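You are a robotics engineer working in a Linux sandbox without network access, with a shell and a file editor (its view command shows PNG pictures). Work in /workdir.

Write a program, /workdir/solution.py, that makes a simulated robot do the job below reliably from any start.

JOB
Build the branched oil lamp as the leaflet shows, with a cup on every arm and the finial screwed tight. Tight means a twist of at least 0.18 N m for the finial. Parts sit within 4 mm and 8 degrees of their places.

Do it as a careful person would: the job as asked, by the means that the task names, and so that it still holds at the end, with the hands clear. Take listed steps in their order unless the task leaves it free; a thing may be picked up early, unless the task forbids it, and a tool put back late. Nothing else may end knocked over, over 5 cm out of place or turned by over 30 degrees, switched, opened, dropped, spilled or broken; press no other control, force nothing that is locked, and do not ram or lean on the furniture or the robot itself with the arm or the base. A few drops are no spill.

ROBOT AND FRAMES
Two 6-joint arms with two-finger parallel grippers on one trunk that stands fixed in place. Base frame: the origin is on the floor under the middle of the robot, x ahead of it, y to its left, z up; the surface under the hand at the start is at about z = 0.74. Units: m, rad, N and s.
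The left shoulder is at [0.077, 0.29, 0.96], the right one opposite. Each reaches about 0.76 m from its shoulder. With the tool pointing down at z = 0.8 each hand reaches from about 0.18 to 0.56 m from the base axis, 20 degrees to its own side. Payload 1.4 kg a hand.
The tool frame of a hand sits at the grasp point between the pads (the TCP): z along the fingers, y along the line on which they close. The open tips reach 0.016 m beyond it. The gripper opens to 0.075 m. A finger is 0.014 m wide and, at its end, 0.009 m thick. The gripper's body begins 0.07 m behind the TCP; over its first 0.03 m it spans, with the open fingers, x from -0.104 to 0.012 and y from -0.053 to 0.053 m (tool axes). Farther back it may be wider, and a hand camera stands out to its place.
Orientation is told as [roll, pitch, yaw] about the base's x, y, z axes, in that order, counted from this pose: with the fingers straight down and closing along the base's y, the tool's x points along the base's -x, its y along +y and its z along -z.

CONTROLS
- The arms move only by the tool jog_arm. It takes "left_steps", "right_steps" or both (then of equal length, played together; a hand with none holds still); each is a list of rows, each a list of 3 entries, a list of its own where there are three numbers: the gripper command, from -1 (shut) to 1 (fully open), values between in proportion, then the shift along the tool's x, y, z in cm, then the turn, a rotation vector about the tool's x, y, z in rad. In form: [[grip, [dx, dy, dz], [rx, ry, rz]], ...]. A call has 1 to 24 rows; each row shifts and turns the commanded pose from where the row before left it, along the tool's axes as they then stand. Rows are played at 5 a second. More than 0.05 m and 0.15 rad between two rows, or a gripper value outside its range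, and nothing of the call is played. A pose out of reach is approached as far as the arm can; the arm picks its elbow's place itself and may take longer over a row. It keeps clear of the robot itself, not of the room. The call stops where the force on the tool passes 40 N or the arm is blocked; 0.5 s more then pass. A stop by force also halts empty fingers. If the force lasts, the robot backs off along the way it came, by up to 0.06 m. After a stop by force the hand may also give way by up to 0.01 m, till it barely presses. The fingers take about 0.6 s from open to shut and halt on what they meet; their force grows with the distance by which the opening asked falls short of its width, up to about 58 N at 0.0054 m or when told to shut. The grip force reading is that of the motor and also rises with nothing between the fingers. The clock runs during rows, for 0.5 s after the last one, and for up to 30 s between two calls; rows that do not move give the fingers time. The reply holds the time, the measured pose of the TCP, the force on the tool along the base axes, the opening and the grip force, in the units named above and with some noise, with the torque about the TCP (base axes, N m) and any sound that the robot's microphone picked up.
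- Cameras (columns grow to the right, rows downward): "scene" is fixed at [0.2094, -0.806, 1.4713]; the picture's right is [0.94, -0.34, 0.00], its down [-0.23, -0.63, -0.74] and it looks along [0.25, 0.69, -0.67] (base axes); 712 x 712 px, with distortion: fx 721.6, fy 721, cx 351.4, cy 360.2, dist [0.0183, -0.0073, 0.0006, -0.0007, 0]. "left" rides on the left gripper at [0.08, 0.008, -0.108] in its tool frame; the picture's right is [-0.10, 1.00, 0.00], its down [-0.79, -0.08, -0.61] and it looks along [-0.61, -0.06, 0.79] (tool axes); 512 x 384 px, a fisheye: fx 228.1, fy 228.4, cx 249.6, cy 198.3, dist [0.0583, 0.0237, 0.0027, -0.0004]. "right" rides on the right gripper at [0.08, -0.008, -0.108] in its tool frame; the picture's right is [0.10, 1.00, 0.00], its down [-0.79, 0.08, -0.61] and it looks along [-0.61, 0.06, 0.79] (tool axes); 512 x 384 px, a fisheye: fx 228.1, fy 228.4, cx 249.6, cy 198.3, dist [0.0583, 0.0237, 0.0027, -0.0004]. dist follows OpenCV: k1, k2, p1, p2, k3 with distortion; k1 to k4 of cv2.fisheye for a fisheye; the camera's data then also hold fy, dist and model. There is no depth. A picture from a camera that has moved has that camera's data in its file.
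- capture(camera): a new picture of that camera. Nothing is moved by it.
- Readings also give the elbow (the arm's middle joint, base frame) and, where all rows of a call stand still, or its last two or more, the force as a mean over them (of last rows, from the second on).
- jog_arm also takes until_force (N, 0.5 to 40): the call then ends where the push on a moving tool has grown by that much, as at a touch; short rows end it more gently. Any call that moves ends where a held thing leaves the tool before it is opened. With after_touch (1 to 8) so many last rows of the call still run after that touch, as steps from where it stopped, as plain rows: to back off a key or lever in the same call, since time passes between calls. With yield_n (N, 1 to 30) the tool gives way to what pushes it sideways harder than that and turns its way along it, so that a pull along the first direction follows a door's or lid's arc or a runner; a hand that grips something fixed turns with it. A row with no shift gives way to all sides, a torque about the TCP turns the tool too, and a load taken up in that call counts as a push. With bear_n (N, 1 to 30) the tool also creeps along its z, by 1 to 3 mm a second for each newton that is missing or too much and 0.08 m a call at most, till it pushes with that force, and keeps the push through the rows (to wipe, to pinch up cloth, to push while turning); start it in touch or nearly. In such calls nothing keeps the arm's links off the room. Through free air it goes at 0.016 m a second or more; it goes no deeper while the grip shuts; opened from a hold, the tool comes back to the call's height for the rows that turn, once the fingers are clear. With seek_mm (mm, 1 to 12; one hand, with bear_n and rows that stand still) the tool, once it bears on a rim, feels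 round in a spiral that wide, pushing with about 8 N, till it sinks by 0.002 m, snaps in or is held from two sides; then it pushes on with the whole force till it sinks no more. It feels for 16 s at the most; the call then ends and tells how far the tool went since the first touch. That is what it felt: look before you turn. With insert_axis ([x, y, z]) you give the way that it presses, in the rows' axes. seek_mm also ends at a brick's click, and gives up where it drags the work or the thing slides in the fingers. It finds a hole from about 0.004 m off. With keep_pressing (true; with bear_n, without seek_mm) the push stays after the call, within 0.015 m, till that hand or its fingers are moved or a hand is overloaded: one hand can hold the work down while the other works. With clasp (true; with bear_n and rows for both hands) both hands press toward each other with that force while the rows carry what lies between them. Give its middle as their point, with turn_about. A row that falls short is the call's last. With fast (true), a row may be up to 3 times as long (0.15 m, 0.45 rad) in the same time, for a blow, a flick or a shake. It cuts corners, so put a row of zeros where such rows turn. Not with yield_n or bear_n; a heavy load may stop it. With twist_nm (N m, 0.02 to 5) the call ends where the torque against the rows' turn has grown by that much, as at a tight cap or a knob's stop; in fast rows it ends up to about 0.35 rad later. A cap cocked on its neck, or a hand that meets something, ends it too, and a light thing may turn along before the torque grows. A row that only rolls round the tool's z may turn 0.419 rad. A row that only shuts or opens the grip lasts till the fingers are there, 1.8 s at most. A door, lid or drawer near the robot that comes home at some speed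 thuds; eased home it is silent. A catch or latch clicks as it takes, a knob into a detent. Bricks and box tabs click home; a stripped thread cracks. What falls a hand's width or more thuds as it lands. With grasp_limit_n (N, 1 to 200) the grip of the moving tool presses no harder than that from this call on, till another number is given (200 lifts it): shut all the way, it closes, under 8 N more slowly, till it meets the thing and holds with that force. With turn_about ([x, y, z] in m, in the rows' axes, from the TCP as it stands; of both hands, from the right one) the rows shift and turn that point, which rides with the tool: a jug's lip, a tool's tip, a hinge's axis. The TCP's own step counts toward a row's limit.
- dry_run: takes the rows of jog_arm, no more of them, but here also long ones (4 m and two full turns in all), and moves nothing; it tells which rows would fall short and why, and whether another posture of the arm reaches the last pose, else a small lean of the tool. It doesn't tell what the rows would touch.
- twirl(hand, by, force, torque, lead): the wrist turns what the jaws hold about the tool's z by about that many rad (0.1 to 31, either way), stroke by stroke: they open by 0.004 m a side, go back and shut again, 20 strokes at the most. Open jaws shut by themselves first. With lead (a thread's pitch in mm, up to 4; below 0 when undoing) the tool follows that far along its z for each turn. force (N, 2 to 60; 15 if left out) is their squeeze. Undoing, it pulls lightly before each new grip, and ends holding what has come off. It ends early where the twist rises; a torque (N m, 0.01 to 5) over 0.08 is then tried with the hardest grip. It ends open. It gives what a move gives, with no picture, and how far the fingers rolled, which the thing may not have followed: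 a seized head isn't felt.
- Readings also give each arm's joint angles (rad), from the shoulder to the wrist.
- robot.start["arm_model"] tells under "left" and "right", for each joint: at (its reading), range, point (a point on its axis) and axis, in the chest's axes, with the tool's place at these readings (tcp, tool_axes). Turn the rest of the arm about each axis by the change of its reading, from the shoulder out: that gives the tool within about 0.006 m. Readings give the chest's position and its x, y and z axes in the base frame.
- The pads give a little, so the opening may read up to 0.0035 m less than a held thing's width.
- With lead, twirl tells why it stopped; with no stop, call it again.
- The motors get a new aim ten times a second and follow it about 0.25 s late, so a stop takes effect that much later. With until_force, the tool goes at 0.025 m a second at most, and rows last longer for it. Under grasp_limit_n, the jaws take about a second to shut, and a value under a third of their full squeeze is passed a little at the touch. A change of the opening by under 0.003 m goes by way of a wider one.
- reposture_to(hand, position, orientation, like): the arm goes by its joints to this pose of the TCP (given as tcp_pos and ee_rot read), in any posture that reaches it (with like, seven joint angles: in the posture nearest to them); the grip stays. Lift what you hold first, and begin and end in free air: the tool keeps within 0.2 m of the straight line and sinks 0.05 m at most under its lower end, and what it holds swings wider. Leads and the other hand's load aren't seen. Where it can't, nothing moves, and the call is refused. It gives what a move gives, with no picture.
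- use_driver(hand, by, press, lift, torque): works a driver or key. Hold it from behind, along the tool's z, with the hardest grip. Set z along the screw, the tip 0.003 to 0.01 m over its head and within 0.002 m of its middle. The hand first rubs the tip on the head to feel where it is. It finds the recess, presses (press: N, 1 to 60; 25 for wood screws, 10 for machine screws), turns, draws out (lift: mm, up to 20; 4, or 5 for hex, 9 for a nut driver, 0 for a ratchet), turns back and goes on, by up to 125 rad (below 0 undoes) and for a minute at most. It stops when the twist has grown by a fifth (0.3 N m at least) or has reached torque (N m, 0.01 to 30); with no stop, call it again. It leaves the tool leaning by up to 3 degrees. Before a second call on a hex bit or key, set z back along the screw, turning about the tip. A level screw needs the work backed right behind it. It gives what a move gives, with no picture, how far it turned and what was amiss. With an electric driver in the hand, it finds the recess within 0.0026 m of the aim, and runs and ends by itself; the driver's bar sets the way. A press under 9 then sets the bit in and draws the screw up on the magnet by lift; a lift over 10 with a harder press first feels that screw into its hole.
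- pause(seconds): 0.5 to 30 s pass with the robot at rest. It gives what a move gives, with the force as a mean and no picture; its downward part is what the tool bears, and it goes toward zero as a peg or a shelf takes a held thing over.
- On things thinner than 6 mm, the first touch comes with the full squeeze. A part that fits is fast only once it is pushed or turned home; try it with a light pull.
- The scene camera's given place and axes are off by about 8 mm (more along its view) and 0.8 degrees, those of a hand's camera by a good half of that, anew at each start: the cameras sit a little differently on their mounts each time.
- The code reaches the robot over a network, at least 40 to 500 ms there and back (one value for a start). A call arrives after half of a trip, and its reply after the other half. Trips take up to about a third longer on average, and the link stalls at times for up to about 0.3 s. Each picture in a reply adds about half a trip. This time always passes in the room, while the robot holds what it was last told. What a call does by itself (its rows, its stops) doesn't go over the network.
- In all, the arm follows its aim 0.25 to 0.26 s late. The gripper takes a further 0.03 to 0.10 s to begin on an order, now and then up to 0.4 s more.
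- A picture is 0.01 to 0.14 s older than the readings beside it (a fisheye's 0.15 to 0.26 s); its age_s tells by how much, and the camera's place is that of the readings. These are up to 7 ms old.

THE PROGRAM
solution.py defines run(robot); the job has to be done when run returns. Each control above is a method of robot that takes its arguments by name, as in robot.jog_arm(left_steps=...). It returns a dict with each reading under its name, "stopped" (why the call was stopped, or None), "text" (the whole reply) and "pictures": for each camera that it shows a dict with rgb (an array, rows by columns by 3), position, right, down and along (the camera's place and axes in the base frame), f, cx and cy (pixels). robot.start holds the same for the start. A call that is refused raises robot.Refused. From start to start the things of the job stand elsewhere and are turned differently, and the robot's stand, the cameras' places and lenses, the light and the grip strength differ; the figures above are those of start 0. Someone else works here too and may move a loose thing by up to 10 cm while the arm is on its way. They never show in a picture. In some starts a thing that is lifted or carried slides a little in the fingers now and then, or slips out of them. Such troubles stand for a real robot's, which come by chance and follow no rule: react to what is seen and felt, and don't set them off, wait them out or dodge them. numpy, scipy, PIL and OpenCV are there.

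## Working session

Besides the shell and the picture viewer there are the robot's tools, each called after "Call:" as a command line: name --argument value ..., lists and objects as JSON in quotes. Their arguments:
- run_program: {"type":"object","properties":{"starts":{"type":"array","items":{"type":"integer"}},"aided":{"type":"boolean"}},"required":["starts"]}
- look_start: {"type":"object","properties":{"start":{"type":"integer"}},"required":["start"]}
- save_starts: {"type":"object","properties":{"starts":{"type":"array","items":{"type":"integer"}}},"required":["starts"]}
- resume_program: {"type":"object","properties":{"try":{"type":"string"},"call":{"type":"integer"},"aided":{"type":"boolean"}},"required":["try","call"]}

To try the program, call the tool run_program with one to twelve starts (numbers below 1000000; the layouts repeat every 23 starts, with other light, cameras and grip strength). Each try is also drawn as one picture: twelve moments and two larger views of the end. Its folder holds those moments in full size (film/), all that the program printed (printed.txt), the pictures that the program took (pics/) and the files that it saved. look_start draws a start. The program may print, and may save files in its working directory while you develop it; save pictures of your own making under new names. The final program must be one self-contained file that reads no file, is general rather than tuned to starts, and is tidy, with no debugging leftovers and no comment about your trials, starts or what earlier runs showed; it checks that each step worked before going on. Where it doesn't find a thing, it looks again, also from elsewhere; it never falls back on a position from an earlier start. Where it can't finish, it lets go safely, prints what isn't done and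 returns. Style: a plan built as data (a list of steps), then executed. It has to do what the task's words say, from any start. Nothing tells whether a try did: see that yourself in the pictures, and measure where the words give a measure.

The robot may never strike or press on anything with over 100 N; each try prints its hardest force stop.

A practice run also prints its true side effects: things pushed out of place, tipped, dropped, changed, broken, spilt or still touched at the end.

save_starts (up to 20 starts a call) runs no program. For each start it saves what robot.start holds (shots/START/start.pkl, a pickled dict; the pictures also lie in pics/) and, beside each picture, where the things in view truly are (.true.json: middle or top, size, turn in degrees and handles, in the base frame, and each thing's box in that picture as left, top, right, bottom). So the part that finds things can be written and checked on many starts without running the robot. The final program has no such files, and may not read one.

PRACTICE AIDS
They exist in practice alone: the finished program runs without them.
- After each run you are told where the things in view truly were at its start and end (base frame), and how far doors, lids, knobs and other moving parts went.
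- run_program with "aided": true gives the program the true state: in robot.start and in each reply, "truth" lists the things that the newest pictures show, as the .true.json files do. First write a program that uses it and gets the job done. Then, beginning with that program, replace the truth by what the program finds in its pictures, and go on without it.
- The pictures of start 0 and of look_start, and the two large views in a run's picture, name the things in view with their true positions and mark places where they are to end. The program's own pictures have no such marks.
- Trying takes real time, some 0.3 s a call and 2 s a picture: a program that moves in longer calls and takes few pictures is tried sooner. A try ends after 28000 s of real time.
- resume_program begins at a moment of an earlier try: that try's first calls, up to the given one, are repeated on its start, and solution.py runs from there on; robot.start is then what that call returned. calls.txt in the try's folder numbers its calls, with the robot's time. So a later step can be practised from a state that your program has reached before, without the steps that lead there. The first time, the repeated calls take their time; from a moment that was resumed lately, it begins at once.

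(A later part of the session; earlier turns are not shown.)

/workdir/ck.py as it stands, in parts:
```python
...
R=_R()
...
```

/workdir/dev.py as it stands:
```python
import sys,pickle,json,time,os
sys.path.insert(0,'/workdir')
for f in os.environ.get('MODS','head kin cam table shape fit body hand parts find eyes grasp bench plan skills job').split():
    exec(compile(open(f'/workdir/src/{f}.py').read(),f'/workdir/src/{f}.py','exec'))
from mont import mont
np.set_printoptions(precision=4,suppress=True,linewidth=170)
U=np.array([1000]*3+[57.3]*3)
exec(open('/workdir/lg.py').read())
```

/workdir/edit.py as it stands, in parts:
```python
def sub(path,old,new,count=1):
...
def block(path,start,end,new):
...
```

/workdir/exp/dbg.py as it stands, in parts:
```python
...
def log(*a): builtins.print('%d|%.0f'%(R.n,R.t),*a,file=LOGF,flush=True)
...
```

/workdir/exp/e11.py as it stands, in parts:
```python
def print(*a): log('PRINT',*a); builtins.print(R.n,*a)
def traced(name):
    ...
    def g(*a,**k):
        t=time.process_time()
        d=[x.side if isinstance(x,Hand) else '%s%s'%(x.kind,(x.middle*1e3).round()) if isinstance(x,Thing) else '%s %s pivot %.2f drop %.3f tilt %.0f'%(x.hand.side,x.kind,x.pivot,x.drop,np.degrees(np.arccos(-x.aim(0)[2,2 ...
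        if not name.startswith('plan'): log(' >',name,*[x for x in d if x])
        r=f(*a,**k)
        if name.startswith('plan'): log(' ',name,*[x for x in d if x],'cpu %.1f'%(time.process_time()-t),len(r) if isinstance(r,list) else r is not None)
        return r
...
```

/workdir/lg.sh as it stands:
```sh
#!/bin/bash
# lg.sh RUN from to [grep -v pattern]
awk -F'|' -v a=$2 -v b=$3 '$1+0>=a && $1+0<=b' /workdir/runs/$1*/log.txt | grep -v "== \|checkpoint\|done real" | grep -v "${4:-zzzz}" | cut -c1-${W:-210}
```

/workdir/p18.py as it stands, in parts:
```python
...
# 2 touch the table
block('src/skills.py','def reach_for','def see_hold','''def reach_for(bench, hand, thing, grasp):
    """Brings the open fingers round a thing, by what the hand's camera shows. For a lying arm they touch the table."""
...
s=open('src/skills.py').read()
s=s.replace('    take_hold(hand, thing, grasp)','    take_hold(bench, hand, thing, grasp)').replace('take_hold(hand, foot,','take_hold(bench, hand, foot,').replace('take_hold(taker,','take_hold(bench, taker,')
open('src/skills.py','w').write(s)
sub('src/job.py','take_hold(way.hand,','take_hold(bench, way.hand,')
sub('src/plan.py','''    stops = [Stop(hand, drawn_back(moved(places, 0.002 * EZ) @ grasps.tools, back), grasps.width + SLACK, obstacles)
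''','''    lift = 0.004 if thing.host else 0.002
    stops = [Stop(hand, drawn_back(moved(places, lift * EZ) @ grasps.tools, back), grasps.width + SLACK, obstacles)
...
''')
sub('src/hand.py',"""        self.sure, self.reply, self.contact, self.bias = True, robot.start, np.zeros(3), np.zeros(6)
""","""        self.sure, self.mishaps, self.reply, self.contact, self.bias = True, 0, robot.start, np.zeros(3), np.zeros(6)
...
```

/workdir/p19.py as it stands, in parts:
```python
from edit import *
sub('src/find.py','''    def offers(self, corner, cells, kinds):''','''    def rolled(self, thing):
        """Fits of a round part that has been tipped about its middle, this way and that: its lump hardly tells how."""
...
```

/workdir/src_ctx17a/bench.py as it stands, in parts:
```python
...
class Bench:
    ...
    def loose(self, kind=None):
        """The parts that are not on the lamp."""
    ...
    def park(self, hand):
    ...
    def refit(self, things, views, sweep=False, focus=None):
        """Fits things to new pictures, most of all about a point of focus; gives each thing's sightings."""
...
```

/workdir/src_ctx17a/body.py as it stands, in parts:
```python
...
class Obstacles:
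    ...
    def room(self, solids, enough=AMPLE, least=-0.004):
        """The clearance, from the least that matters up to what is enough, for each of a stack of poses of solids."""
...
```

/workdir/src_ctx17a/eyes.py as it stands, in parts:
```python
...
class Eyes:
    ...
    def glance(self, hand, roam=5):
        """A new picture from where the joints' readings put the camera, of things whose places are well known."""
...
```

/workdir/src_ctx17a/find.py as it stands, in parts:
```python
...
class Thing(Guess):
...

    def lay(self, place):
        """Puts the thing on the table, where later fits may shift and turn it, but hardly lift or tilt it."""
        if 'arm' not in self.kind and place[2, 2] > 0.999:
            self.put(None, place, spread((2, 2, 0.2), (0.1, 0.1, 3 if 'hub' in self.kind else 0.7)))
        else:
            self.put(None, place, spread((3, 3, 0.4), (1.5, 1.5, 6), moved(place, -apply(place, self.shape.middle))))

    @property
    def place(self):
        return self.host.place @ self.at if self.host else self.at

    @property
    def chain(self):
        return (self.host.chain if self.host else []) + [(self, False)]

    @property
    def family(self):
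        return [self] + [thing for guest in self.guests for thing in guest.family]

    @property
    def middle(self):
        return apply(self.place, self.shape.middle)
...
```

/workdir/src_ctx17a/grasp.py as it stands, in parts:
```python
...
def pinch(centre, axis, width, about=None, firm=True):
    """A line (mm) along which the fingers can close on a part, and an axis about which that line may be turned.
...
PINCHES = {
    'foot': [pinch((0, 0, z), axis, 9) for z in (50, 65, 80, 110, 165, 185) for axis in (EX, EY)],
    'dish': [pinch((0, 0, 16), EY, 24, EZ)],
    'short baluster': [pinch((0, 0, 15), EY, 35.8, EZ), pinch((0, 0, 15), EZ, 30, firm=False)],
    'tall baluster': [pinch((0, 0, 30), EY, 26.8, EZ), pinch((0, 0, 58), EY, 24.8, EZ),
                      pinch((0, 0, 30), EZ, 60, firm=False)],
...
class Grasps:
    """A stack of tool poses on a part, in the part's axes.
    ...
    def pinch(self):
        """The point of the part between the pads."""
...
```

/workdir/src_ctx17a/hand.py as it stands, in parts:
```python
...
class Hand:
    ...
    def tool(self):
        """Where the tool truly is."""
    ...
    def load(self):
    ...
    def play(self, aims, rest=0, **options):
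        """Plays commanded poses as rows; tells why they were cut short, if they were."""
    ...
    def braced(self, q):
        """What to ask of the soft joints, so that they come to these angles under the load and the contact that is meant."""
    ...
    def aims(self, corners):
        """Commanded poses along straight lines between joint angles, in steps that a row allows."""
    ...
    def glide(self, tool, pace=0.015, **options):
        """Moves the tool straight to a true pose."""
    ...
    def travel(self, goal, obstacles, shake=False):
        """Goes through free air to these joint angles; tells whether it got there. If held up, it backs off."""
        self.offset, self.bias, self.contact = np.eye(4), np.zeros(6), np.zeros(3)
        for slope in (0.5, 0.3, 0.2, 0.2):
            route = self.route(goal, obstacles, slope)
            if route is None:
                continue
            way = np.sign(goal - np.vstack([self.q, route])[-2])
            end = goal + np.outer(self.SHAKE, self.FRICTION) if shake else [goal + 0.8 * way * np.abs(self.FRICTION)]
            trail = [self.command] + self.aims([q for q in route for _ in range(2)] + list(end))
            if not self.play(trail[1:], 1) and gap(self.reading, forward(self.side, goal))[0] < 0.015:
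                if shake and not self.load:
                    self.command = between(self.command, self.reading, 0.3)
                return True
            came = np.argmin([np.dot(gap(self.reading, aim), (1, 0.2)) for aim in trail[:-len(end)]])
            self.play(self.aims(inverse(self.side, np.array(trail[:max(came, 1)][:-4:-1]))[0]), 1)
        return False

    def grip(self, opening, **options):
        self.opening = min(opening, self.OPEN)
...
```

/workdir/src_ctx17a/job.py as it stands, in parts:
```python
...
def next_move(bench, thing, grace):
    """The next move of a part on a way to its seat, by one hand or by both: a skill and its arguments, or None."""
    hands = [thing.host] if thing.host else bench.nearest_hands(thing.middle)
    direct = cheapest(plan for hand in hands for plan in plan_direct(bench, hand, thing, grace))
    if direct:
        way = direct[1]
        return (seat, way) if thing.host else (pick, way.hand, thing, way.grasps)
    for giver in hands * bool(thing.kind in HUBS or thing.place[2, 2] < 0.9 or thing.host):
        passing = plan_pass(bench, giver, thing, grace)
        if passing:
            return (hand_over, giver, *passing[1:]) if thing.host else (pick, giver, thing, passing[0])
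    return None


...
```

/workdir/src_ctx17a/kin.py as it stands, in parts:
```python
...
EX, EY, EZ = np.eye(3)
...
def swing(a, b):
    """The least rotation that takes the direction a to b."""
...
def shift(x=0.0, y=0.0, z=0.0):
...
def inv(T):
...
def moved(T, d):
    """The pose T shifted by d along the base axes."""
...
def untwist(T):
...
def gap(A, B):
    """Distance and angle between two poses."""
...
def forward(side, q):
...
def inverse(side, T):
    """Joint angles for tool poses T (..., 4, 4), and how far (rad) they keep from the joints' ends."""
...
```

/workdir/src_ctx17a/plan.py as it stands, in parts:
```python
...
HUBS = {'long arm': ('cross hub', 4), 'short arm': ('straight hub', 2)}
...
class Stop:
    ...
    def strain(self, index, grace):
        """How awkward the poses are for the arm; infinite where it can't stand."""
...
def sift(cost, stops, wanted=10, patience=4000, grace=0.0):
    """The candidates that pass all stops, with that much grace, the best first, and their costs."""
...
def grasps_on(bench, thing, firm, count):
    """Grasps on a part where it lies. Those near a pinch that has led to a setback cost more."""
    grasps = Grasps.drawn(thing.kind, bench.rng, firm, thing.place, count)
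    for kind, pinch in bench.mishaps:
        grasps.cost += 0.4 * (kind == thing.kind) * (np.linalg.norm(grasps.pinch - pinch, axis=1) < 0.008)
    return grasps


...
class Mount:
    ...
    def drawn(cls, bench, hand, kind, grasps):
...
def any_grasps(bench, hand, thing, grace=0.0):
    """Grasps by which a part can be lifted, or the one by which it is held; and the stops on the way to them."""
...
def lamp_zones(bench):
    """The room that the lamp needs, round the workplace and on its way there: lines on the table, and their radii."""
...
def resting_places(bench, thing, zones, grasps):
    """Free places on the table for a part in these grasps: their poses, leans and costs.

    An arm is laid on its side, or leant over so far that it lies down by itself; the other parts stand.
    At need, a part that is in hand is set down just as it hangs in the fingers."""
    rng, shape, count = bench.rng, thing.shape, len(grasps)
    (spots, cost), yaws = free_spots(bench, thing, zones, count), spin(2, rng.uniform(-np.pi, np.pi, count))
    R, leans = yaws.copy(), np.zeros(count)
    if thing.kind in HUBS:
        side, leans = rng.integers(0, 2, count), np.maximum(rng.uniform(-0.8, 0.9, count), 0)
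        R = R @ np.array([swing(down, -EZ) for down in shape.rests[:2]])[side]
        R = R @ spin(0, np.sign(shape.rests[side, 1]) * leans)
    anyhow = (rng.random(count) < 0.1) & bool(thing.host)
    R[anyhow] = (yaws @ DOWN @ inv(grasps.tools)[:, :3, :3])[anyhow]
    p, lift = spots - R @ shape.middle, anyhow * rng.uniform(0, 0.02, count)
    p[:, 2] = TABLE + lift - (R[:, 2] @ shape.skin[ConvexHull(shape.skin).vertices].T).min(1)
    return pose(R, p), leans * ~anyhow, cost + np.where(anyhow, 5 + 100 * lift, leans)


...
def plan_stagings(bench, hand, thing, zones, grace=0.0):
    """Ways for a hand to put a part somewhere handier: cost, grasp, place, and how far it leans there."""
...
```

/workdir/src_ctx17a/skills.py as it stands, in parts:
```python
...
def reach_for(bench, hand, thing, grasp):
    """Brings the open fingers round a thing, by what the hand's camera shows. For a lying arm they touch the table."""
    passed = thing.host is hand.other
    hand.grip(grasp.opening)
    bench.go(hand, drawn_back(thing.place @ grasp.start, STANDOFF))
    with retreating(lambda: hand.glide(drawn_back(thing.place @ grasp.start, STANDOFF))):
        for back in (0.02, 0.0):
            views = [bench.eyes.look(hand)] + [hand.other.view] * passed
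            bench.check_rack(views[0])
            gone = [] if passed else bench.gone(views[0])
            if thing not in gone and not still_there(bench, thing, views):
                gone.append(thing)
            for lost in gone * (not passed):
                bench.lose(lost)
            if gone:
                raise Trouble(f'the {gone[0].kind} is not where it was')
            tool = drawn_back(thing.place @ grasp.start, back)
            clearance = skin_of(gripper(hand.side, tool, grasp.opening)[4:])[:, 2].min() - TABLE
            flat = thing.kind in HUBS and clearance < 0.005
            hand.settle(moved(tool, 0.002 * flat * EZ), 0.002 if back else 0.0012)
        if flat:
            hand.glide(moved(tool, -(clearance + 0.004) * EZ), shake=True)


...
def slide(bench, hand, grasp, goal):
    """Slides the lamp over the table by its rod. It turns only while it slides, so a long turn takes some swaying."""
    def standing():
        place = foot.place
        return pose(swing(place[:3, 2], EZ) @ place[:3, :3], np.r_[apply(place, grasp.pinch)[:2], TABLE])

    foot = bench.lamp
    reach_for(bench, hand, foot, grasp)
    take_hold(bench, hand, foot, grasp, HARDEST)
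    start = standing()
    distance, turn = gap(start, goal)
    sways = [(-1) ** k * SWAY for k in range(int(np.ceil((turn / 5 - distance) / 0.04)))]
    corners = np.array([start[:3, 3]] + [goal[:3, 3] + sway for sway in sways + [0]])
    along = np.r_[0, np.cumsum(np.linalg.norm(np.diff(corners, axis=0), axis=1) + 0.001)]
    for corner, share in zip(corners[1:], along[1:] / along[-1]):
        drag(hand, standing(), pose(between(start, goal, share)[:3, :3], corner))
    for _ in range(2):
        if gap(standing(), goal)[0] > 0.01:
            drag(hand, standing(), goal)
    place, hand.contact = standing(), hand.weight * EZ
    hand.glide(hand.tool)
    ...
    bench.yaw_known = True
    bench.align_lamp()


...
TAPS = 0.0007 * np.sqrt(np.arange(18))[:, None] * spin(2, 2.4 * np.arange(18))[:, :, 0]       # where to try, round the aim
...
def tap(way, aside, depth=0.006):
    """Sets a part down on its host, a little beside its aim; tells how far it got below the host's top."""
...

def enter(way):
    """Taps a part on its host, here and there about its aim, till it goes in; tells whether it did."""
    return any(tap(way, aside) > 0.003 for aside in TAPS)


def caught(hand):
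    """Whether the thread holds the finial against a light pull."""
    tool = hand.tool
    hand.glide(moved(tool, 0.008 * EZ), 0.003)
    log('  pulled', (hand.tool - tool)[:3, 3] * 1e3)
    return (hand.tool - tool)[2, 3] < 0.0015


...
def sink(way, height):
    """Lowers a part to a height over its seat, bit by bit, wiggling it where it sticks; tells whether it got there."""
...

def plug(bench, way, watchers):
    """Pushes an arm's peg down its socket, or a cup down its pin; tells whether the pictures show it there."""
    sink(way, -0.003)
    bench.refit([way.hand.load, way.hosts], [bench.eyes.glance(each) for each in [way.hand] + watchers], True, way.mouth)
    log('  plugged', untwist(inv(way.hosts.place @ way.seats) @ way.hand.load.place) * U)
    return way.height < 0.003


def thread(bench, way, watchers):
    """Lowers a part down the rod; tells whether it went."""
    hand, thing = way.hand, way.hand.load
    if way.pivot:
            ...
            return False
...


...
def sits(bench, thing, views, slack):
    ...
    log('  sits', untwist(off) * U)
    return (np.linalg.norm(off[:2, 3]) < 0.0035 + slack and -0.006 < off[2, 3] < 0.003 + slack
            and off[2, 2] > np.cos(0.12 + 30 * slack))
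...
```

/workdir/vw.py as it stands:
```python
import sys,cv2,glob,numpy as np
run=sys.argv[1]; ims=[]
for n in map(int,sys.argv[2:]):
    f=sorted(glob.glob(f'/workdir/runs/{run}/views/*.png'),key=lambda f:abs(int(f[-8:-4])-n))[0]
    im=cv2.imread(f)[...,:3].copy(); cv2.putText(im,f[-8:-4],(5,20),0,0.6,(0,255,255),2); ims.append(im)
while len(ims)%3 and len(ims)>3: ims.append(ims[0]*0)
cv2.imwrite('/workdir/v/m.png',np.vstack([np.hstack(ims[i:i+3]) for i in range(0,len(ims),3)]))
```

```bash
cd /workdir && export OMP_NUM_THREADS=1 && cat ovs.py | cut -c1-200; python3 ovs.py 030 w=256 102:560,565,570,651,656; for r in 106:734 113:541; do s=${r%:*}; n=${r#*:}; W=230 ./lg.sh 030_start$s $((n-26)) $n "plan_\|settle" | cut -c1-230; echo; done
```

```text
import cv2,numpy as np,glob,sys
# ovs.py RUN start:n,n,n ... [-w width]
run=sys.argv[1]; rows=[]; W=512
for a in sys.argv[2:]:
    if a.startswith('w='): W=int(a[2:]); continue
    s,ns=a.split(':')
    for n in ns.split(','):
        for f in sorted(glob.glob(f'/workdir/runs/{run}_start{s}/ov/{int(n):04d}*.jpg'))[:1]:
            im=cv2.imread(f)[:,:W]; rows.append(np.pad(im,((0,0),(0,W-im.shape[1]),(0,0))))
k=max(1536//W,1)
while len(rows)%k: rows.append(rows[0]*0)
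cv2.imwrite('v/m.png',np.vstack([np.hstack(rows[i:i+k]) for i in range(0,len(rows),k)]))
710|1877   fit cup [ 1.4 -0.4 -2.9  1.4 -1.8 -0. ] l=0.17 s=0.43/47,0.59/30 | long arm [ 0.  -2.5  1.   0.4 -0.4  1.5] l=0.51 s=0.45/71,0.62/175 | cross hub [-0.8 -1.1  0.7  0.  -0.   1.1] l=0.14 s=0.12/19,0.36/15 loc [0, 0]
710|1877   off [-0.46  4.28 23.2   0.93 -0.86 -1.6 ]
716|1890   fit cup [ 0.6 -1.2  0.1  0.4  0.1 -0. ] l=0.25 s=0.70/47,1.00/22,1.00/23 | long arm [ 0.7 -1.  -0.8 -1.4 -2.   1.2] l=0.49 s=0.42/65,0.63/162,0.52/182 | cross hub [ 0.2 -0.2 -0.  -0.1 -0.1  0.6] l=0.16 s=0.32/40,0.00/1,
716|1890   off [ 0.46  1.24  4.57  1.15  2.4  -1.29]
718|1897   tap [0. 0.] [-0.61  0.19 -6.8 ]
719|1901    glide [-0.8  0.1  0.5] F [ 0. -1.  0.] w 39.4
721|1901   fit cup [-0.3  1.2  0.5  0.8 -0.5  0.1] l=0.03 s=0.60/36,0.44/13 | long arm [-0.1 -0.6 -1.4  0.4 -0.5 -0.8] l=0.53 s=0.41/64,0.71/125 loc [0, 0]
721|1901   plugged [-0.95  1.42 -0.13  0.36  0.39  0.86]
721|1901   end [-0.95  1.42 -0.13  0.36  0.39  0.86]
722|1904    glide [-0.2  0.3  0.1] F [-1. -1.  0.] w 39.4
724|1907    glide [0.8 0.5 1.5] F [ 0. -0. -2.] w 47.0
726|1907   fit cup [ 0.9 -0.5 -1.5  1.2  0.1  2.8] l=0.42 s=0.79/75,0.70/111 loc [0, 0]
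726|1907   sits [-0.58  1.07  1.87  3.57  6.39 -6.56]
734|1928   fit long arm [ 1.3  0.9 -0.4  0.8  0.8 -0.2] l=0.27 s=0.59/135,0.06/34,0.26/130 loc [1, 1, 0]
734|1928   fit cup [-0.8  0.4  0.4  0.1  0.3 -1. ] l=0.47 s=0.64/105,0.54/117,0.57/125 loc [1, 1, 0]
734|1928   sits [-1.2   0.81  3.03 -1.43  1.61 -0.46]
734|1928 PRINT mount cup 2 of 6: the cup does not sit on the long arm

516|1157   fit cup [-1.   1.1  1.   0.2  0.1  0.1] l=0.24 s=0.71/63,0.86/30 | long arm [-2.3  0.8  2.1 -0.5  0.1 -3.3] l=0.49 s=0.53/91,0.59/213 | cross hub [-0.  -1.   0.4 -0.   0.  -1.1] l=0.34 s=0.02/8,0.61/124 loc [0, 1]
516|1157   off [ 1.28  3.36 22.31  0.24  0.73  3.57]
523|1174   fit cup [ 0.2 -1.8 -1.1 -0.2  0.5 -0.1] l=0.34 s=0.56/63,0.59/17,0.61/44 | long arm [ 1.2  0.  -1.3  1.  -0.2  1.2] l=0.60 s=0.42/38,0.63/185,0.54/157 | cross hub [ 0.5  0.9 -0.7  0.  -0.   0.6] l=0.38 s=0.00/0,0.57/126
523|1174   off [ 1.28 -1.19  3.56 -0.03 -1.33 -1.35]
525|1180   tap [0. 0.] [-1.27 -0.17 -5.35]
526|1184    glide [2.8 0.5 3.9] F [-1. -1.  4.] w 38.9
528|1184   fit cup [-1.9 -0.7 -0.5 -2.9  6.7 -0. ] l=0.26 s=0.66/64,0.71/20 | long arm [ 0.4  0.5 -0.5  0.2  0.4  1. ] l=0.43 s=0.29/36,0.45/114 loc [0, 0]
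528|1184   plugged [ 1.18 -0.94  0.98 -3.91 -4.8  -1.05]
528|1184   end [ 1.18 -0.94  0.98 -3.91 -4.8  -1.05]
529|1186    glide [ 0.5 -0.1  1. ] F [-0. -2. -0.] w 38.9
530|1187    SOUND ['heard: thud']
531|1189    SOUND ['heard: thud']
531|1189    glide [-0.4  0.1  0.1] F [-4. -2. -4.] w 48.0
533|1189   fit cup [-0.6 -0.2 -0.2  0.2 -0.8 -0.1] l=0.09 s=0.25/80,0.17/102 loc [0, 0]
541|1206   fit long arm [-0.5  0.8 -0.1  0.6  1.  -0. ] l=0.33 s=0.68/154,0.48/51,0.48/44 loc [1, 1, 1]
541|1206   fit cup [ 0.   0.3 -0.3  0.   0.1 -0. ] l=0.05 s=0.18/101,0.34/99,0.27/112 loc [1, 1, 1]
541|1206 PRINT mount cup 1 of 6: the cup does not sit on the long arm
```

View /workdir/v/m.png

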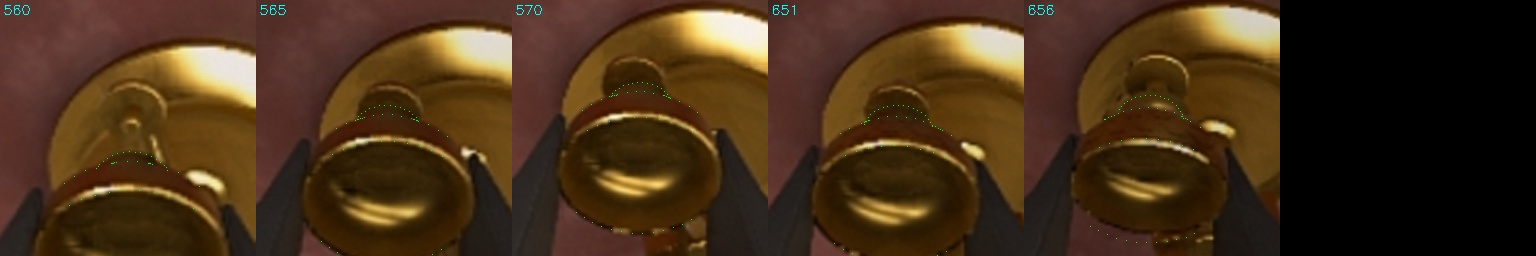

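```bash
cd /workdir && export OMP_NUM_THREADS=1 && cat > w2.py <<'E'
import re,glob,sys
kind=sys.argv[1]
for f in sorted(glob.glob('runs/02[89]_*/log.txt')+glob.glob('runs/03*/log.txt')):
    L=open(f).read().split('\n'); out=[]
    for i,l in enumerate(L):
        if ' > seat' in l and kind in l:
            taps=[];res=[];last='';ok='';side=l.split()[3][0]
            for m in L[i+1:]:
                if ' > ' in m or '==' in m: break
                nums=lambda s:[float(x) for x in re.findall(r'-?\d+\.?\d*',s)]
                if ' tap ' in m: taps.append(nums(m.split('] [')[1])[2])
                if ' glide' in m and taps: last=nums(m.split('glide')[1])
                if 'plugged' in m: res.append('%.1f/%d>%.1f'%(last[2],last[5],nums(m.split('plugged')[1])[2]))
                if 'PRINT' in m: ok='!!!'+m.split('|')[0]
            out.append('%s%s %s%s'%(side,('%dx%.1f'%(len(taps),taps[-1]) if taps else ''),','.join(res),ok))
    if out: print(f[5:17],' | '.join(out))
E
python3 w2.py cup; python3 vw.py 030_start102 569 570 655 656
```

```text
028_start69/ r1x-7.3 1.5/0>0.5 | l1x-7.1 2.0/0>-0.3 | l1x-6.4 1.3/1>0.3 | r1x-6.8 1.6/1>0.5 | l1x-5.5 3.4/-1>-0.9 | l1x-3.5 4.1/-2>1.0
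028_start70/ l1x-6.4 0.7/1>0.5 | l1x-6.5 2.3/0>-0.8 | r1x-7.6 1.0/1>-0.9 | r1x-7.4 1.7/0>1.2 | r2x-7.9 6.8/4>7.9,1.6/1>-0.0 | l1x-6.6 2.3/0>-0.6
028_start71/ r1x-7.3 0.1/0>0.1 | r1x-6.6 1.5/0>0.8 | r1x-7.1 1.2/1>-0.6 | l1x-7.8 3.8/1>1.2 | r1x-6.1 2.9/2>2.0 | l1x-6.4 1.9/3>0.7
028_start81/ l1x-5.8 2.0/-1>-0.3 | r20x-6.3 5.1/4>10.1,2.4/2>1.0 | r1x-6.0 1.9/-2>0.9 | r1x-6.2 3.1/1>0.9 | r1x-4.2 1.1/1>2.7 | l1x-4.7 3.6/2>0.4
028_start84/ r1x-7.1 0.1/2>-3.2 | l1x-7.6 2.6/1>0.3 | l2x-6.3 5.7/1>8.0,1.3/1>-0.3 | r1x-7.3 2.2/0>0.5 | l1x-5.4 3.6/-1>0.5 | l1x-3.1 4.0/0>0.4
028_start86/ l1x-5.7 1.5/0>1.4 | r1x-6.3 0.7/1>-0.9 | l1x-8.0 2.0/1>1.9 | r1x-6.5 1.8/1>0.8 | l1x-5.9 3.3/1>2.1 | l1x-5.7 3.1/-2>0.5
029_start100 r1x-7.6 0.3/0>-2.4 | r1x-5.7 1.0/-1>-1.5 | l1x-8.3 3.6/0>0.9 | r1x-7.5 2.6/0>0.9 | r1x-7.3 1.4/0>0.7 | l1x-7.0 2.4/1>-0.0
029_start108 r1x-7.3 1.1/0>-2.0 | r1x-6.9 1.1/0>-0.3 | r1x-6.7 2.4/0>-1.0 | r1x-6.5 2.7/0>0.3
029_start96/ r1x-6.8 1.2/0>-0.2 | l1x-7.2 2.0/-1>1.3 | l1x-5.7 3.3/0>1.2 | r1x-6.2 2.3/2>1.0 | l1x-5.3 3.2/-1>0.8 | l1x-6.6 2.5/0>-0.4
029_start97/ l1x-7.2 1.0/-1>1.0 | r1x-6.8 2.5/0>-0.6 | l1x-6.5 3.6/0>1.9 | l1x-5.7 3.1/0>0.5 | r1x-7.1 2.4/3>1.4 | l1x-7.7 4.1/0>0.9
029_start98/ r1x-5.8 1.2/0>0.9 | r1x-6.9 1.5/0>0.0 | l1x-6.6 2.4/1>1.3 | l2x-7.2 3.8/2>0.4 | l1x-7.2 2.6/0>-0.2 | r1x-8.1 2.3/0>0.2
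029_start99/ r2x-6.8 4.4/3>4.9,0.7/0>-1.6 | r1x-5.7 1.9/0>-0.4 | r1x-6.5 2.8/0>0.6 | r1x-6.6 2.2/1>-0.7 | r1x-6.9 2.1/1>-1.3 | l1x-4.1 3.0/0>-0.3
030_start102 r1x-4.6 4.4/3>-2.7!!!583 | r1x-7.0 0.8/0>-1.3 | r1x-4.1 4.9/3>2.5!!!669 | r1x-7.9 0.5/0>-1.1 | l1x-3.8 3.7/-2>-0.3 | l1x-5.6 2.8/0>-0.8 | l2x-6.0 3.2/-1>-0.1
030_start103 l1x-7.2 1.6/0>0.2 | r1x-7.0 -0.3/0>-1.9 | r1x-7.0 2.2/2>0.5 | r1x-5.2 3.4/-1>0.9 | l1x-5.3 2.7/1>0.9 | l1x-5.0 3.1/0>-0.3
030_start106 l1x-6.3 1.0/0>1.9 | r1x-6.8 0.5/0>-0.1!!!734 | l1x-5.6 2.0/-1>-0.7 | r1x-6.5 2.9/1>0.2 | r1x-6.3 3.0/0>-0.5 | r2x-6.0 4.6/1>0.8
030_start112 l1x-4.8 2.4/0>-0.6 | l3x-6.5 4.9/1>5.1,4.7/2>6.8,0.9/0>1.1 | l1x-5.4 3.5/1>0.5 | l1x-4.4 4.6/0>2.5 | l1x-3.4 1.3/2>-0.4 | l1x-8.0 3.0/1>-0.1
030_start113 r1x-5.3 3.9/4>1.0!!!541 | l1x-7.5 2.3/0>-0.5 | l1x-7.4 1.9/1>-0.3 | l4x-5.4 3.5/1>0.6
030_start114 r1x-6.7 1.0/0>-2.1 | r1x-6.4 0.1/1>0.2 | r1x-6.8 2.7/1>-0.4 | r1x-6.6 3.5/-1>0.9 | r1x-6.3 2.8/1>-0.6 | l1x-5.0 3.0/0>0.1
```

View /workdir/v/m.png

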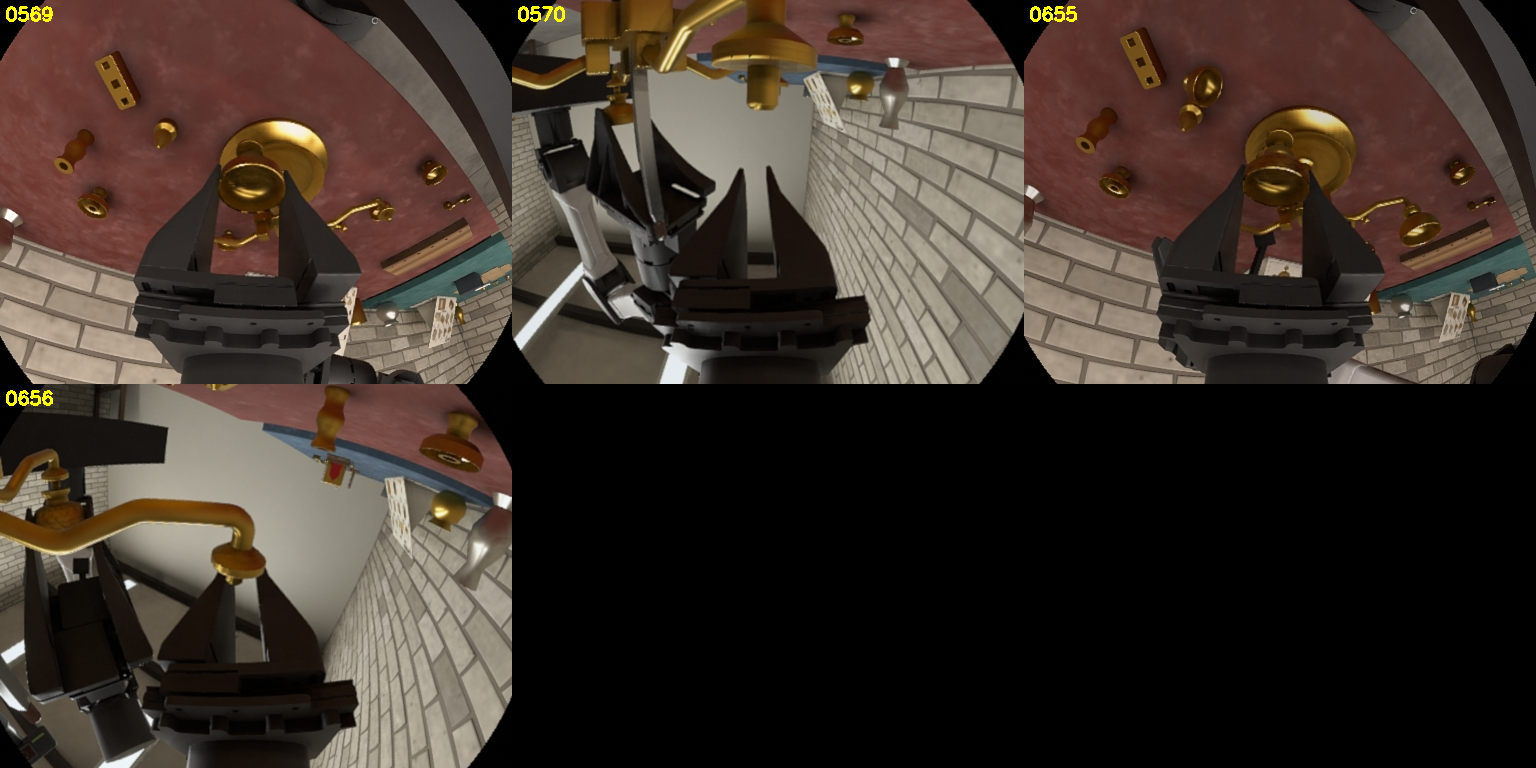

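```bash
cd /workdir && grep -h " > \|PRINT\|search\|==.*cup 4" runs/030_start113/log.txt | awk -F'|' '$1>=541' | cut -c1-150 | awk 'NR<=75' | sed 's/grasp pinch//; s/found//' 
```

```text
541|1206 PRINT mount cup 1 of 6: the cup does not sit on the long arm
551|1223  search 5  [] missing {'cup': 1}
551|1223  search 5  [] missing {'cup': 1}
563|1249  search 5  [] missing {'cup': 1}
563|1249  search 5  [] missing {'cup': 1}
573|1270  search 5  [] missing {'cup': 1}
583|1288  search 5  [] missing {'cup': 1}
594|1311  search 5  [] missing {'cup': 1}
605|1334  search 5  [] missing {'cup': 1}
617|1358  search 5  [] missing {'cup': 1}
627|1376  search 5  [] missing {'cup': 1}
639|1398  search 5  [] missing {'cup': 1}
639|1398  > pick left cup[526.  26. 754.]  [ 0.  0. 24.] z [-0.2   0.32 -0.93] d -0.3
652|1432  > seat left cup pivot -0.00 drop 0.000 tilt 24
675|1473  > pick left cup[659. 100. 754.]  [ 0.  0. 24.] z [ 0.57 -0.36 -0.74] d 1.0
685|1496  > seat left cup pivot -0.00 drop 0.000 tilt 39
712|1552  > pick left cup[529. 244. 754.]  [ 0.  0. 24.] z [-0.61  0.19 -0.77] d 0.6
722|1573  > seat left cup pivot -0.00 drop 0.000 tilt 37
753|1641 == mount cup 4 of 6
753|1641  > pick left cup[514. 315. 754.]  [-1.  0. 24.] z [ 0.38 -0.01 -0.93] d 1.7
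764|1696  > put_down left
772|1730  > pick right cup[381. 119. 754.]  [-0. -0. 24.] z [ 0.    0.41 -0.91] d 1.2
783|1784  > put_down right
794|1832  > pick right cup[ 376. -484.  754.]  [-0. -0. 24.] z [ 0.03  0.28 -0.96] d 1.2
803|1880  > put_down right
811|1913  > pick right cup[ 343. -507.  754.]  [-0. -0. 24.] z [ 0.01  0.25 -0.97] d 2.1
820|1960  > put_down right
829|1990  > pick right cup[ 420. -270.  754.]  [ 0.  0. 24.] z [ 0.01  0.24 -0.97] d 1.5
838|2028  > put_down right
847|2058  > pick right cup[ 342. -515.  754.]  [-0.  0. 24.] z [-0.03  0.23 -0.97] d 1.7
856|2096  > put_down right
865|2127  > pick right cup[ 453. -282.  754.]  [ 0.  0. 24.] z [ 0.02  0.25 -0.97] d 1.8
874|2168  > put_down right
882|2195  > pick right cup[ 438. -319.  754.]  [ 0.  0. 24.] z [ 0.01  0.23 -0.97] d 1.8
891|2233  > put_down right
900|2266  > pick right cup[ 472. -302.  754.]  [-0.  1. 24.] z [-0.05  0.38 -0.92] d 2.8
909|2304  > put_down right
918|2337  > pick right cup[ 402. -500.  754.]  [ 0.  0. 24.] z [ 0.01  0.23 -0.97] d 2.0
927|2378  > put_down right
935|2409  > pick right cup[ 415. -270.  754.]  [-0. -1. 24.] z [ 0.01  0.27 -0.96] d 1.7
945|2453  > put_down right
954|2483  > pick right cup[ 379. -479.  754.]  [ 0.  0. 24.] z [ 0.05  0.27 -0.96] d 2.5
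963|2522  > put_down right
972|2554  > pick right cup[ 412. -270.  754.]  [-0. -0. 24.] z [ 0.03  0.24 -0.97] d 1.6
981|2594  > put_down right
989|2624  > pick right cup[ 472. -480.  754.]  [ 0.  1. 24.] z [ 0.05  0.36 -0.93] d 1.7
998|2662  > put_down right
1006|2691 PRINT mount cup 4 of 6: the cup does not get to its seat
1016|2713  search 5  [] missing {'cup': 1}
1027|2734  search 5  [] missing {'cup': 1}
1038|2757  search 5  [] missing {'cup': 1}
1038|2757  search 5  [] missing {'cup': 1}
1049|2777  search 5  [] missing {'cup': 1}
1060|2798  search 5  [] missing {'cup': 1}
1071|2818  search 5  [] missing {'cup': 1}
1082|2838  search 5  [] missing {'cup': 1}
1093|2858  search 5  [] missing {'cup': 1}
1093|2858 == mount cup 4 of 6
1093|2858  > pick right cup[ 458. -281.  754.]  [-0. -0. 24.] z [ 0.01  0.35 -0.94] d 2.0
1103|2903  > put_down right
1111|2932  > pick right cup[ 409. -503.  754.]  [-0. -0. 24.] z [ 0.02  0.25 -0.97] d 2.3
1120|2969  > put_down right
1129|3000  > pick right cup[ 379. -475.  754.]  [-0. -0. 24.] z [ 0.07  0.22 -0.97] d 1.7
1138|3038  > put_down right
1147|3071  > pick right cup[ 408. -503.  754.]  [ 0.  0. 24.] z [ 0.07  0.19 -0.98] d 1.8
1156|3111  > put_down right
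1164|3140  > pick right cup[ 381. -477.  754.]  [ 0.  0. 24.] z [ 0.13  0.22 -0.97] d 2.1
1173|3178  > put_down right
1181|3208  > pick right cup[ 407. -506.  754.]  [-0. -0. 24.] z [ 0.16  0.28 -0.95] d 2.9
1190|3246  > put_down right
1199|3280  > pick right cup[ 465. -304.  754.]  [ 0.  0. 24.] z [ 0.12  0.34 -0.93] d 2.1
1209|3322  > put_down right
1217|3351  > pick right cup[ 510. -236.  754.]  [ 0.  0. 24.] z [ 0.11  0.15 -0.98] d 1.7
1230|3404  > put_down right
1239|3434  > pick right cup[ 340. -521.  754.]  [-0. -0. 24.] z [ 0.13  0.19 -0.97] d 1.5
```

```bash
cd /workdir && for r in 106:337 112:401 113:248 114:415 106:267 106:1083 106:1210; do s=${r%:*}; n=${r#*:}; echo "== $r"; W=150 ./lg.sh 030_start$s $((n-16)) $n "plan_" | grep " > \|width\|STOP\|glide\|settle" | tail -6; done; grep -h -B6 -A2 "STOP.*force" runs/030_start103/log.txt runs/030_start114/log.txt | cut -c1-170
```

```text
== 106:337
332|852    settle [ 0.2 -0.7  2.5] [ 1.  -1.   2.4] [0.6 0.1 2.3] [ 0.4 -0.3  2.3]
333|856    glide [ 2.2 -0.1  4.5] F [-0.  1.  2.] w 34.6
334|858   width 17.1 of 18.8
335|860    glide [-2.1  1.9 -3. ] F [-0.  0. -2.] w 16.6
336|860  > hand_over left grasp pinch [ 0.  0. 12.] z [-0.01  0.   -1.  ] d 7.9
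337|863    STOP jog_arm stopped in row 3 (left hand): the held thing left the tool; the comman
== 112:401
396|938    settle [-0.1  0.5 -0.1]
397|942    glide [ 0.9 -0.6  2. ] F [ 1. -0. -2.] w 22.7
398|943   width 6.1 of 7.0
399|945    glide [ 2.  -1.9  3.9] F [ 9. -6. -3.] w 6.1
400|945  > hand_over left grasp pinch [ 0.  0. 12.] z [-0.04  0.   -1.  ] d 9.7
401|952    STOP jog_arm stopped in row 24 (left hand): the held thing left the tool; the comma
== 113:248
236|507  > pick left long arm[416. 133. 748.] grasp pinch [  0.   0. -12.] z [ 0.   -1.   -0.09] d 13.3
243|529    settle [ 0.1 -2.1 -0.5] [ 1.1 -1.2  1.8] [-0.  -0.7 -0.1]
245|533    settle [-0.5 -0.5  0.3]
246|537    glide [ 0.4 -0.9  1.3] F [0. 0. 0.] w 23.1
247|539   width 5.9 of 7.0
248|540    glide [ 1.6 -0.5  2.2] F [-0.  0. -1.] w 0.1
== 114:415
408|986    settle [ 0.4  0.2 -0.8]
410|991    settle [ 0.7 -0.5  0.5]
411|994   width 11.3 of 11.2
412|996    glide [ 1.5 -1.   1.5] F [ 0. -0. -2.] w 11.3
413|996  > seat left long arm pivot -0.00 drop 0.000 tilt 10
415|1003    STOP jog_arm stopped in row 7 (left hand): the held thing left the tool; the comman
== 106:267
254|651    glide [ 0.1 -0.6  1.2] F [-0.  2. -8.] w 42.9
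256|651  > pick right cross hub[ 439. -429.  749.] grasp pinch [ 0.  0. 10.] z [ 0.    0.29 -0.96] d 10.7
263|676    settle [1.4 0.7 1.8] [1.7 0.1 1.7] [0.4 0.2 0.4]
265|680    settle [ 0.2 -0.2 -0.3]
266|683   width 57.9 of 58.2
267|685    STOP jog_arm stopped in row 4 (right hand): the held thing left the tool; the comma
== 106:1083
1073|3120    glide [0.8 0.4 1. ] F [-0. -0. -1.] w 48.1
1074|3120  > pick right cup[ 410. -275.  754.] grasp pinch [ 0.  0. 24.] z [ 0.01  0.01 -1.  ] d 6.0
1079|3164    settle [ 0.5  0.5 -0.1]
1081|3169    settle [ 0.1  0.5 -0.4]
1082|3172   width 39.2 of 40.6
1083|3174    STOP jog_arm stopped in row 4 (right hand): the held thing left the tool; the comma
== 106:1210
1204|3474    settle [ 0.7  0.1 -0.1]
1206|3479    settle [-0.8 -0.5 -0.3]
1207|3481   width 52.3 of 53.0
1208|3482    glide [ 3.  -0.1  2.2] F [-1.  0. -2.] w 52.3
1209|3482  > put_down right
1210|3485    STOP jog_arm stopped in row 7 (right hand): the held thing left the tool; the comma
207|530   plan_pass left long arm[545. 219. 747.] cpu 1.7 True
207|530  > pick left long arm[545. 219. 747.] grasp pinch [60.  2.  7.] z [-0.72 -0.69 -0.09] d 13.2
211|552   fit long arm [ 0.4 -0.  -0.1 -0.5  0.   0. ] l=0.76 s=0.65/145 loc [1]
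213|562    settle [-0.3 -2.  -1.5] [ 0.2 -1.4 -0.7]
214|562   fit long arm [ 0.2 -0.  -0.  -0.  -0.  -0. ] l=0.61 s=0.52/69 loc [0]
217|576    settle [ 1.4 -0.3  0.4] [-0.7 -0.8 -0.8] [ 0.3 -0.9  0.1]
218|577    STOP jog_arm stopped in row 3 (left hand): the force on the tool passed its limit a
218|577    glide [-0.3 -0.8  2.2] F [-0.  1.  0.] w 21.9
219|580   width 6.0 of 6.9
--
448|1087   plan_pass left long arm[400. 121. 747.] cpu 2.5 True
448|1087  > pick right long arm[208. 191. 748.] grasp pinch [17.  2. 14.] z [ 0.65 -0.76  0.03] d 13.3
453|1111   fit long arm [-0.  -0.   0.   0.5 -0.8 -0.1] l=0.68 s=0.58/196 loc [1]
456|1123    settle [ 0.6 -0.1  2.2] [0.7 0.5 1.9] [-0.1  0.3  0.5]
457|1123   fit long arm [ 0.1 -0.4 -0.  -0.  -0.3 -0. ] l=0.59 s=0.53/141 loc [0]
458|1128    settle [0.1 0.1 0.8]
459|1129    STOP jog_arm stopped in row 3 (right hand): the force on the tool passed its limit 
459|1129    glide [-0.7  0.7  2.3] F [ 0. -1.  1.] w 23.1
460|1131   width 7.1 of 6.9
```

```bash
cd /workdir && export OMP_NUM_THREADS=1 && cat > p20.py <<'E'
from edit import *
block('src/hand.py','            came = np.argmin','        return False\n\n    def grip','''            came = np.argmin([np.dot(gap(self.reading, aim), (1, 0.2)) for aim in trail[:-len(end)]])
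            back = inverse(self.side, np.array(trail[:max(came, 1)][:-4:-1]))[0]
            self.play(self.aims([*back, *(back[-1] + np.outer(self.SHAKE, self.FRICTION))]), 1)
            self.command = forward(self.side, self.braced(self.q))      # after a stop, only the readings tell the command
''')
sub('src/skills.py','''    foot = bench.lamp
    reach_for''','''    foot = bench.lamp
    bench.park(hand.other)
    reach_for''')
sub('src/skills.py','hand.glide(moved(tool, -(clearance + 0.004) * EZ), shake=True)','hand.glide(moved(tool, -(clearance + 0.005) * EZ), 0.002)')
block('src/skills.py','def enter(way)','def caught','''def enter(way):
    """Taps a part on its host, here and there about its aim, till it goes in; tells whether it did.

    A cup's pin is short, so its top is felt first: by taps to either side, where the cup can't go on."""
    hand, cup = way.hand, way.kind == 'cup'
    if cup:
        depth = min(tap(way, side * hand.tool[:3, 1], 0.009) for side in (-0.006, 0.006))
        hand.load.at = hand.load.at @ shift(z=depth)
    return any(tap(way, aside, 0.009 if cup else 0.006) > 0.003 for aside in TAPS)


''')
block('src/skills.py','def plug(','def thread','''def plug(bench, way, watchers):
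    """Pushes an arm's peg down its socket, or a cup down its pin; tells whether it is felt and seen to be there."""
    sink(way, -0.003)
    felt = way.height < 0.004 or way.kind in HUBS
    log('  pushed', way.height * 1e3)
    bench.refit([way.hand.load, way.hosts], [bench.eyes.glance(each) for each in [way.hand] + watchers], True, way.mouth)
    log('  plugged', untwist(inv(way.hosts.place @ way.seats) @ way.hand.load.place) * U)
    return felt and way.height < 0.003


''')
sub('src/skills.py','-0.006 < off[2, 3] < 0.003 + slack','-0.006 < off[2, 3] < 0.004 + slack')
# tumbled parts
sub('src/plan.py','''    """Grasps on a part where it lies. Those near a pinch that has led to a setback cost more."""
    grasps = Grasps.drawn(thing.kind, bench.rng, firm, thing.place, count)
''','''    """Grasps on a part where it lies. Those near a pinch that has led to a setback cost more.

    A part that has fallen over is best taken from the side of its top, so that it can be stood up again."""
    grasps = Grasps.drawn(thing.kind, bench.rng, firm, thing.place, count)
    grasps.cost += 1.5 * thing.fallen * np.maximum(grasps.tools[:, 2, 2] + 0.7, 0)
''')
sub('src/find.py','''    @property
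    def chain(self):
        return (self.host.chain''','''    @property
    def fallen(self):
        return 'arm' not in self.kind and self.place[2, 2] < 0.9

    @property
    def chain(self):
        return (self.host.chain''')
sub('src/plan.py','''the other parts stand.
    At need, a part that is in hand is set down just as it hangs in the fingers."""''','''the other parts stand.
    At need, a fallen part is laid down again, and one that is in hand is set down just as it hangs in the fingers."""''')
sub('src/plan.py','''    anyhow = (rng''','''    elif thing.fallen:
        lying = rng.random(count) < 0.5
        R[lying] = (yaws @ np.array([swing(down, -EZ) for down in shape.rests])[rng.integers(0, len(shape.rests), count)])[lying]
        cost = cost + (R[:, 2, 2] < 0.9) * (3 + R[:, 0, 2] - R[:, 2, 2])
    anyhow = (rng''')
sub('src/plan.py','np.where(anyhow, 5 + 100 * lift','np.where(anyhow, 6 + 100 * lift')
sub('src/job.py',"bool(thing.kind in HUBS or thing.place[2, 2] < 0.9 or thing.host)","bool(thing.kind in HUBS or thing.fallen or thing.host)")
E
python3 p20.py; sed -n '/def rests/,/^$/p' src/shape.py; ls runs/030_start102/ck* runs/030_start105/ck* runs/030_start106/ck*; cat > u35.py <<'E'
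exec(open('/workdir/ck.py').read())
run,ck,kind=sys.argv[1:4]
b=load(run,ck)[0]; t=b.loose(kind)[0]
builtins.print(t.kind,t.middle,t.place[:3,2],[(x.kind,x.middle.round(3)) for x in b.loose() if np.linalg.norm(x.middle-t.middle)<0.12],len(b.astray))
for h in b.hands:
    for g in (0,0.004):
        G,stops=any_grasps(b,h,t,g); idx,c=sift(G.cost,stops,30)
        P=plan_stagings(b,h,t,lamp_zones(b),g)
        builtins.print(h.side,g,len(G),len(idx),G.tools[idx[:5],2,2],len(P),[(round(p[0],1),p[2][:3,3].round(2),p[2][:3,2].round(2)) for p in P[:2]])
builtins.print(next_move(b,t,0.002))
E
python3 u35.py 030_start102 1052 cup; python3 u35.py 030_start105 248 "short baluster"
```

```text
    def rests(self):
        """The directions, in its own axes, that point down when the shape lies on a flat ground."""
        planes, centre = ConvexHull(self.skin).equations, self.skin.mean(0)
        height = -(planes[:, :3] @ centre + planes[:, 3])
        under = centre + height[:, None] * planes[:, :3]
        order = np.argsort(height)
        normals = planes[order[(under[order] @ planes[:, :3].T + planes[:, 3]).max(1) < 0.0003], :3]
        return normals[~np.triu(normals @ normals.T > 0.95, 1).any(0)]

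runs/030_start102/ck_1052.pkl
runs/030_start102/ck_583.pkl
runs/030_start102/ck_669.pkl
runs/030_start102/ck_boot.pkl
runs/030_start105/ck_171.pkl
runs/030_start105/ck_198.pkl
runs/030_start105/ck_248.pkl
runs/030_start105/ck_boot.pkl
runs/030_start106/ck_1083.pkl
runs/030_start106/ck_1210.pkl
runs/030_start106/ck_267.pkl
runs/030_start106/ck_337.pkl
runs/030_start106/ck_385.pkl
runs/030_start106/ck_734.pkl
runs/030_start106/ck_boot.pkl
cup [ 0.46 -0.21  0.75] [0.58 0.62 0.53] [('cup', array([ 0.46, -0.21,  0.76]))] 0
left 0 65448 0 [] 0 []
left 0.004 65488 0 [] 0 []
right 0 65478 0 [] 0 []
right 0.004 65372 0 [] 0 []
None
short baluster [ 0.65 -0.01  0.76] [0.79 0.59 0.15] [('long arm', array([0.65, 0.1 , 0.75])), ('short baluster', array([ 0.65, -0.01,  0.76]))] 0
left 0 77784 116 [0. 0. 0. 0. 0.] 2 [(np.float64(10.6), array([0.48, 0.1 , 0.76]), array([-0.55,  0.72, -0.43])), (np.float64(13.5), array([0.58, 0.1 , 0.76]), array([ 0.58,  0.7 , -0.43]))]
left 0.004 77742 114 [0. 0. 0. 0. 0.] 1 [(np.float64(13.6), array([0.34, 0.47, 0.76]), array([-0.89, -0.19, -0.43]))]
right 0 77693 158 [0.64 0.64 0.61 0.63 0.63] 33 [(np.float64(8.3), array([ 0.35, -0.56,  0.76]), array([-0.59, -0.68, -0.43])), (np.float64(8.4), array([ 0.36, -0.33,  0.76]), array([-0.18,  0.89, -0.43]))]
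right 0.004 77886 95 [0.63 0.62 0.62 0.62 0.63] 30 [(np.float64(8.2), array([ 0.35, -0.32,  0.76]), array([-0.09,  0.9 , -0.43])), (np.float64(8.4), array([ 0.38, -0.31,  0.76]), array([-0.23,  0.87, -0.43]))]
None
```

```bash
cd /workdir && export OMP_NUM_THREADS=1 && cat > u36.py <<'E'
exec(open('/workdir/ck.py').read())
run,ck,kind=sys.argv[1:4]
b=load(run,ck)[0]; t=b.loose(kind)[0]; h=b.hands[1]
builtins.print([(x.kind,x.middle.round(3)) for x in b.lamp.family if x.kind=='cup'],b.lamp.at[:3,3])
def test(tag):
    G,stops=any_grasps(b,h,t,0); ok=np.isfinite(sum(s.strain(np.arange(len(G)),0) for s in stops)); I=np.nonzero(ok)[0][::max(ok.sum()//1500,1)]
    Rm=np.array([s.room(I) for s in stops]); best=np.argsort(-Rm.min(0))[:4]
    builtins.print(tag,len(G),ok.sum(),(Rm>0.002).mean(1),(Rm.min(0)>0.002).sum())
    for k in best: builtins.print('   ',Rm[:,k]*1e3,(t.place@G.tools[I[k]])[:3,2],G.width[I[k]],G.opening[I[k]])
test('now')
P=list(PINCHES['cup'])
PINCHES['cup']=[pinch((0,0,18.7),(0,1,1),40,EZ,False)]; test('diag')
PINCHES['cup']=[pinch((0,0,14),EZ,28,None,False)]; test('axis')
E
python3 u36.py 030_start102 1052 cup
```

```text
[('cup', array([ 0.44, -0.17,  0.87])), ('cup', array([ 0.28, -0.03,  0.87])), ('cup', array([ 0.43, -0.02,  0.87])), ('cup', array([ 0.29, -0.18,  0.87])), ('cup', array([ 0.41, -0.05,  0.95]))] [ 0.36 -0.1   0.74]
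now 65448 14213 [0.   0.15 0.01 0.9  0.  ] 0
    [-1.4   6.83  6.19  8.   -1.92] [ 0.3   0.75 -0.59] 0.040600000000000004 0.0466
    [-2.54  8.    8.   -1.2   3.12] [ 0.46  0.62 -0.63] 0.019 0.025
    [-0.18  8.    5.98  8.   -3.  ] [ 0.27  0.72 -0.64] 0.040600000000000004 0.0466
    [-1.96  8.    7.71  8.   -3.48] [ 0.32  0.72 -0.61] 0.040600000000000004 0.0466
diag 79993 32464 [0.03 0.29 0.13 1.   0.18] 14
    [5.01 8.   8.   8.   4.37] [-0.13  0.01 -0.99] 0.04 0.056
    [4.87 8.   8.   8.   3.25] [-0.13  0.01 -0.99] 0.04 0.05
    [4.81 8.   8.   8.   3.08] [-0.16  0.05 -0.99] 0.04 0.05
    [3.06 8.   8.   8.   3.19] [-0.14  0.05 -0.99] 0.04 0.05Traceback (most recent call last):
  File "/workdir/u36.py", line 13, in <module>
    PINCHES['cup']=[pinch((0,0,14),EZ,28,None,False)]; test('axis')
                                                       ~~~~^^^^^^^^
  File "/workdir/u36.py", line 7, in test
    Rm=np.array([s.room(I) for s in stops]); best=np.argsort(-Rm.min(0))[:4]
                 ~~~~~~^^^
  File "/workdir/src/plan.py", line 81, in room
    return np.minimum(self.obstacles.room(hand.solids(q, width), self.ENOUGH, self.HOPELESS),
                      ~~~~~~~~~~~~~~~~~~~^^^^^^^^^^^^^^^^^^^^^^^^^^^^^^^^^^^^^^^^^^^^^^^^^^^
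  File "/workdir/src/body.py", line 65, in room
    if self.table and middles[:, 2].min() - shape.radius < TABLE + enough + 2 * shape.berth:
                      ~~~~~~~~~~~~~~~~~^^
    return umr_minimum(a, axis, None, out, keepdims, initial, where)
ValueError: zero-size array to reduction operation minimum which has no identity
```

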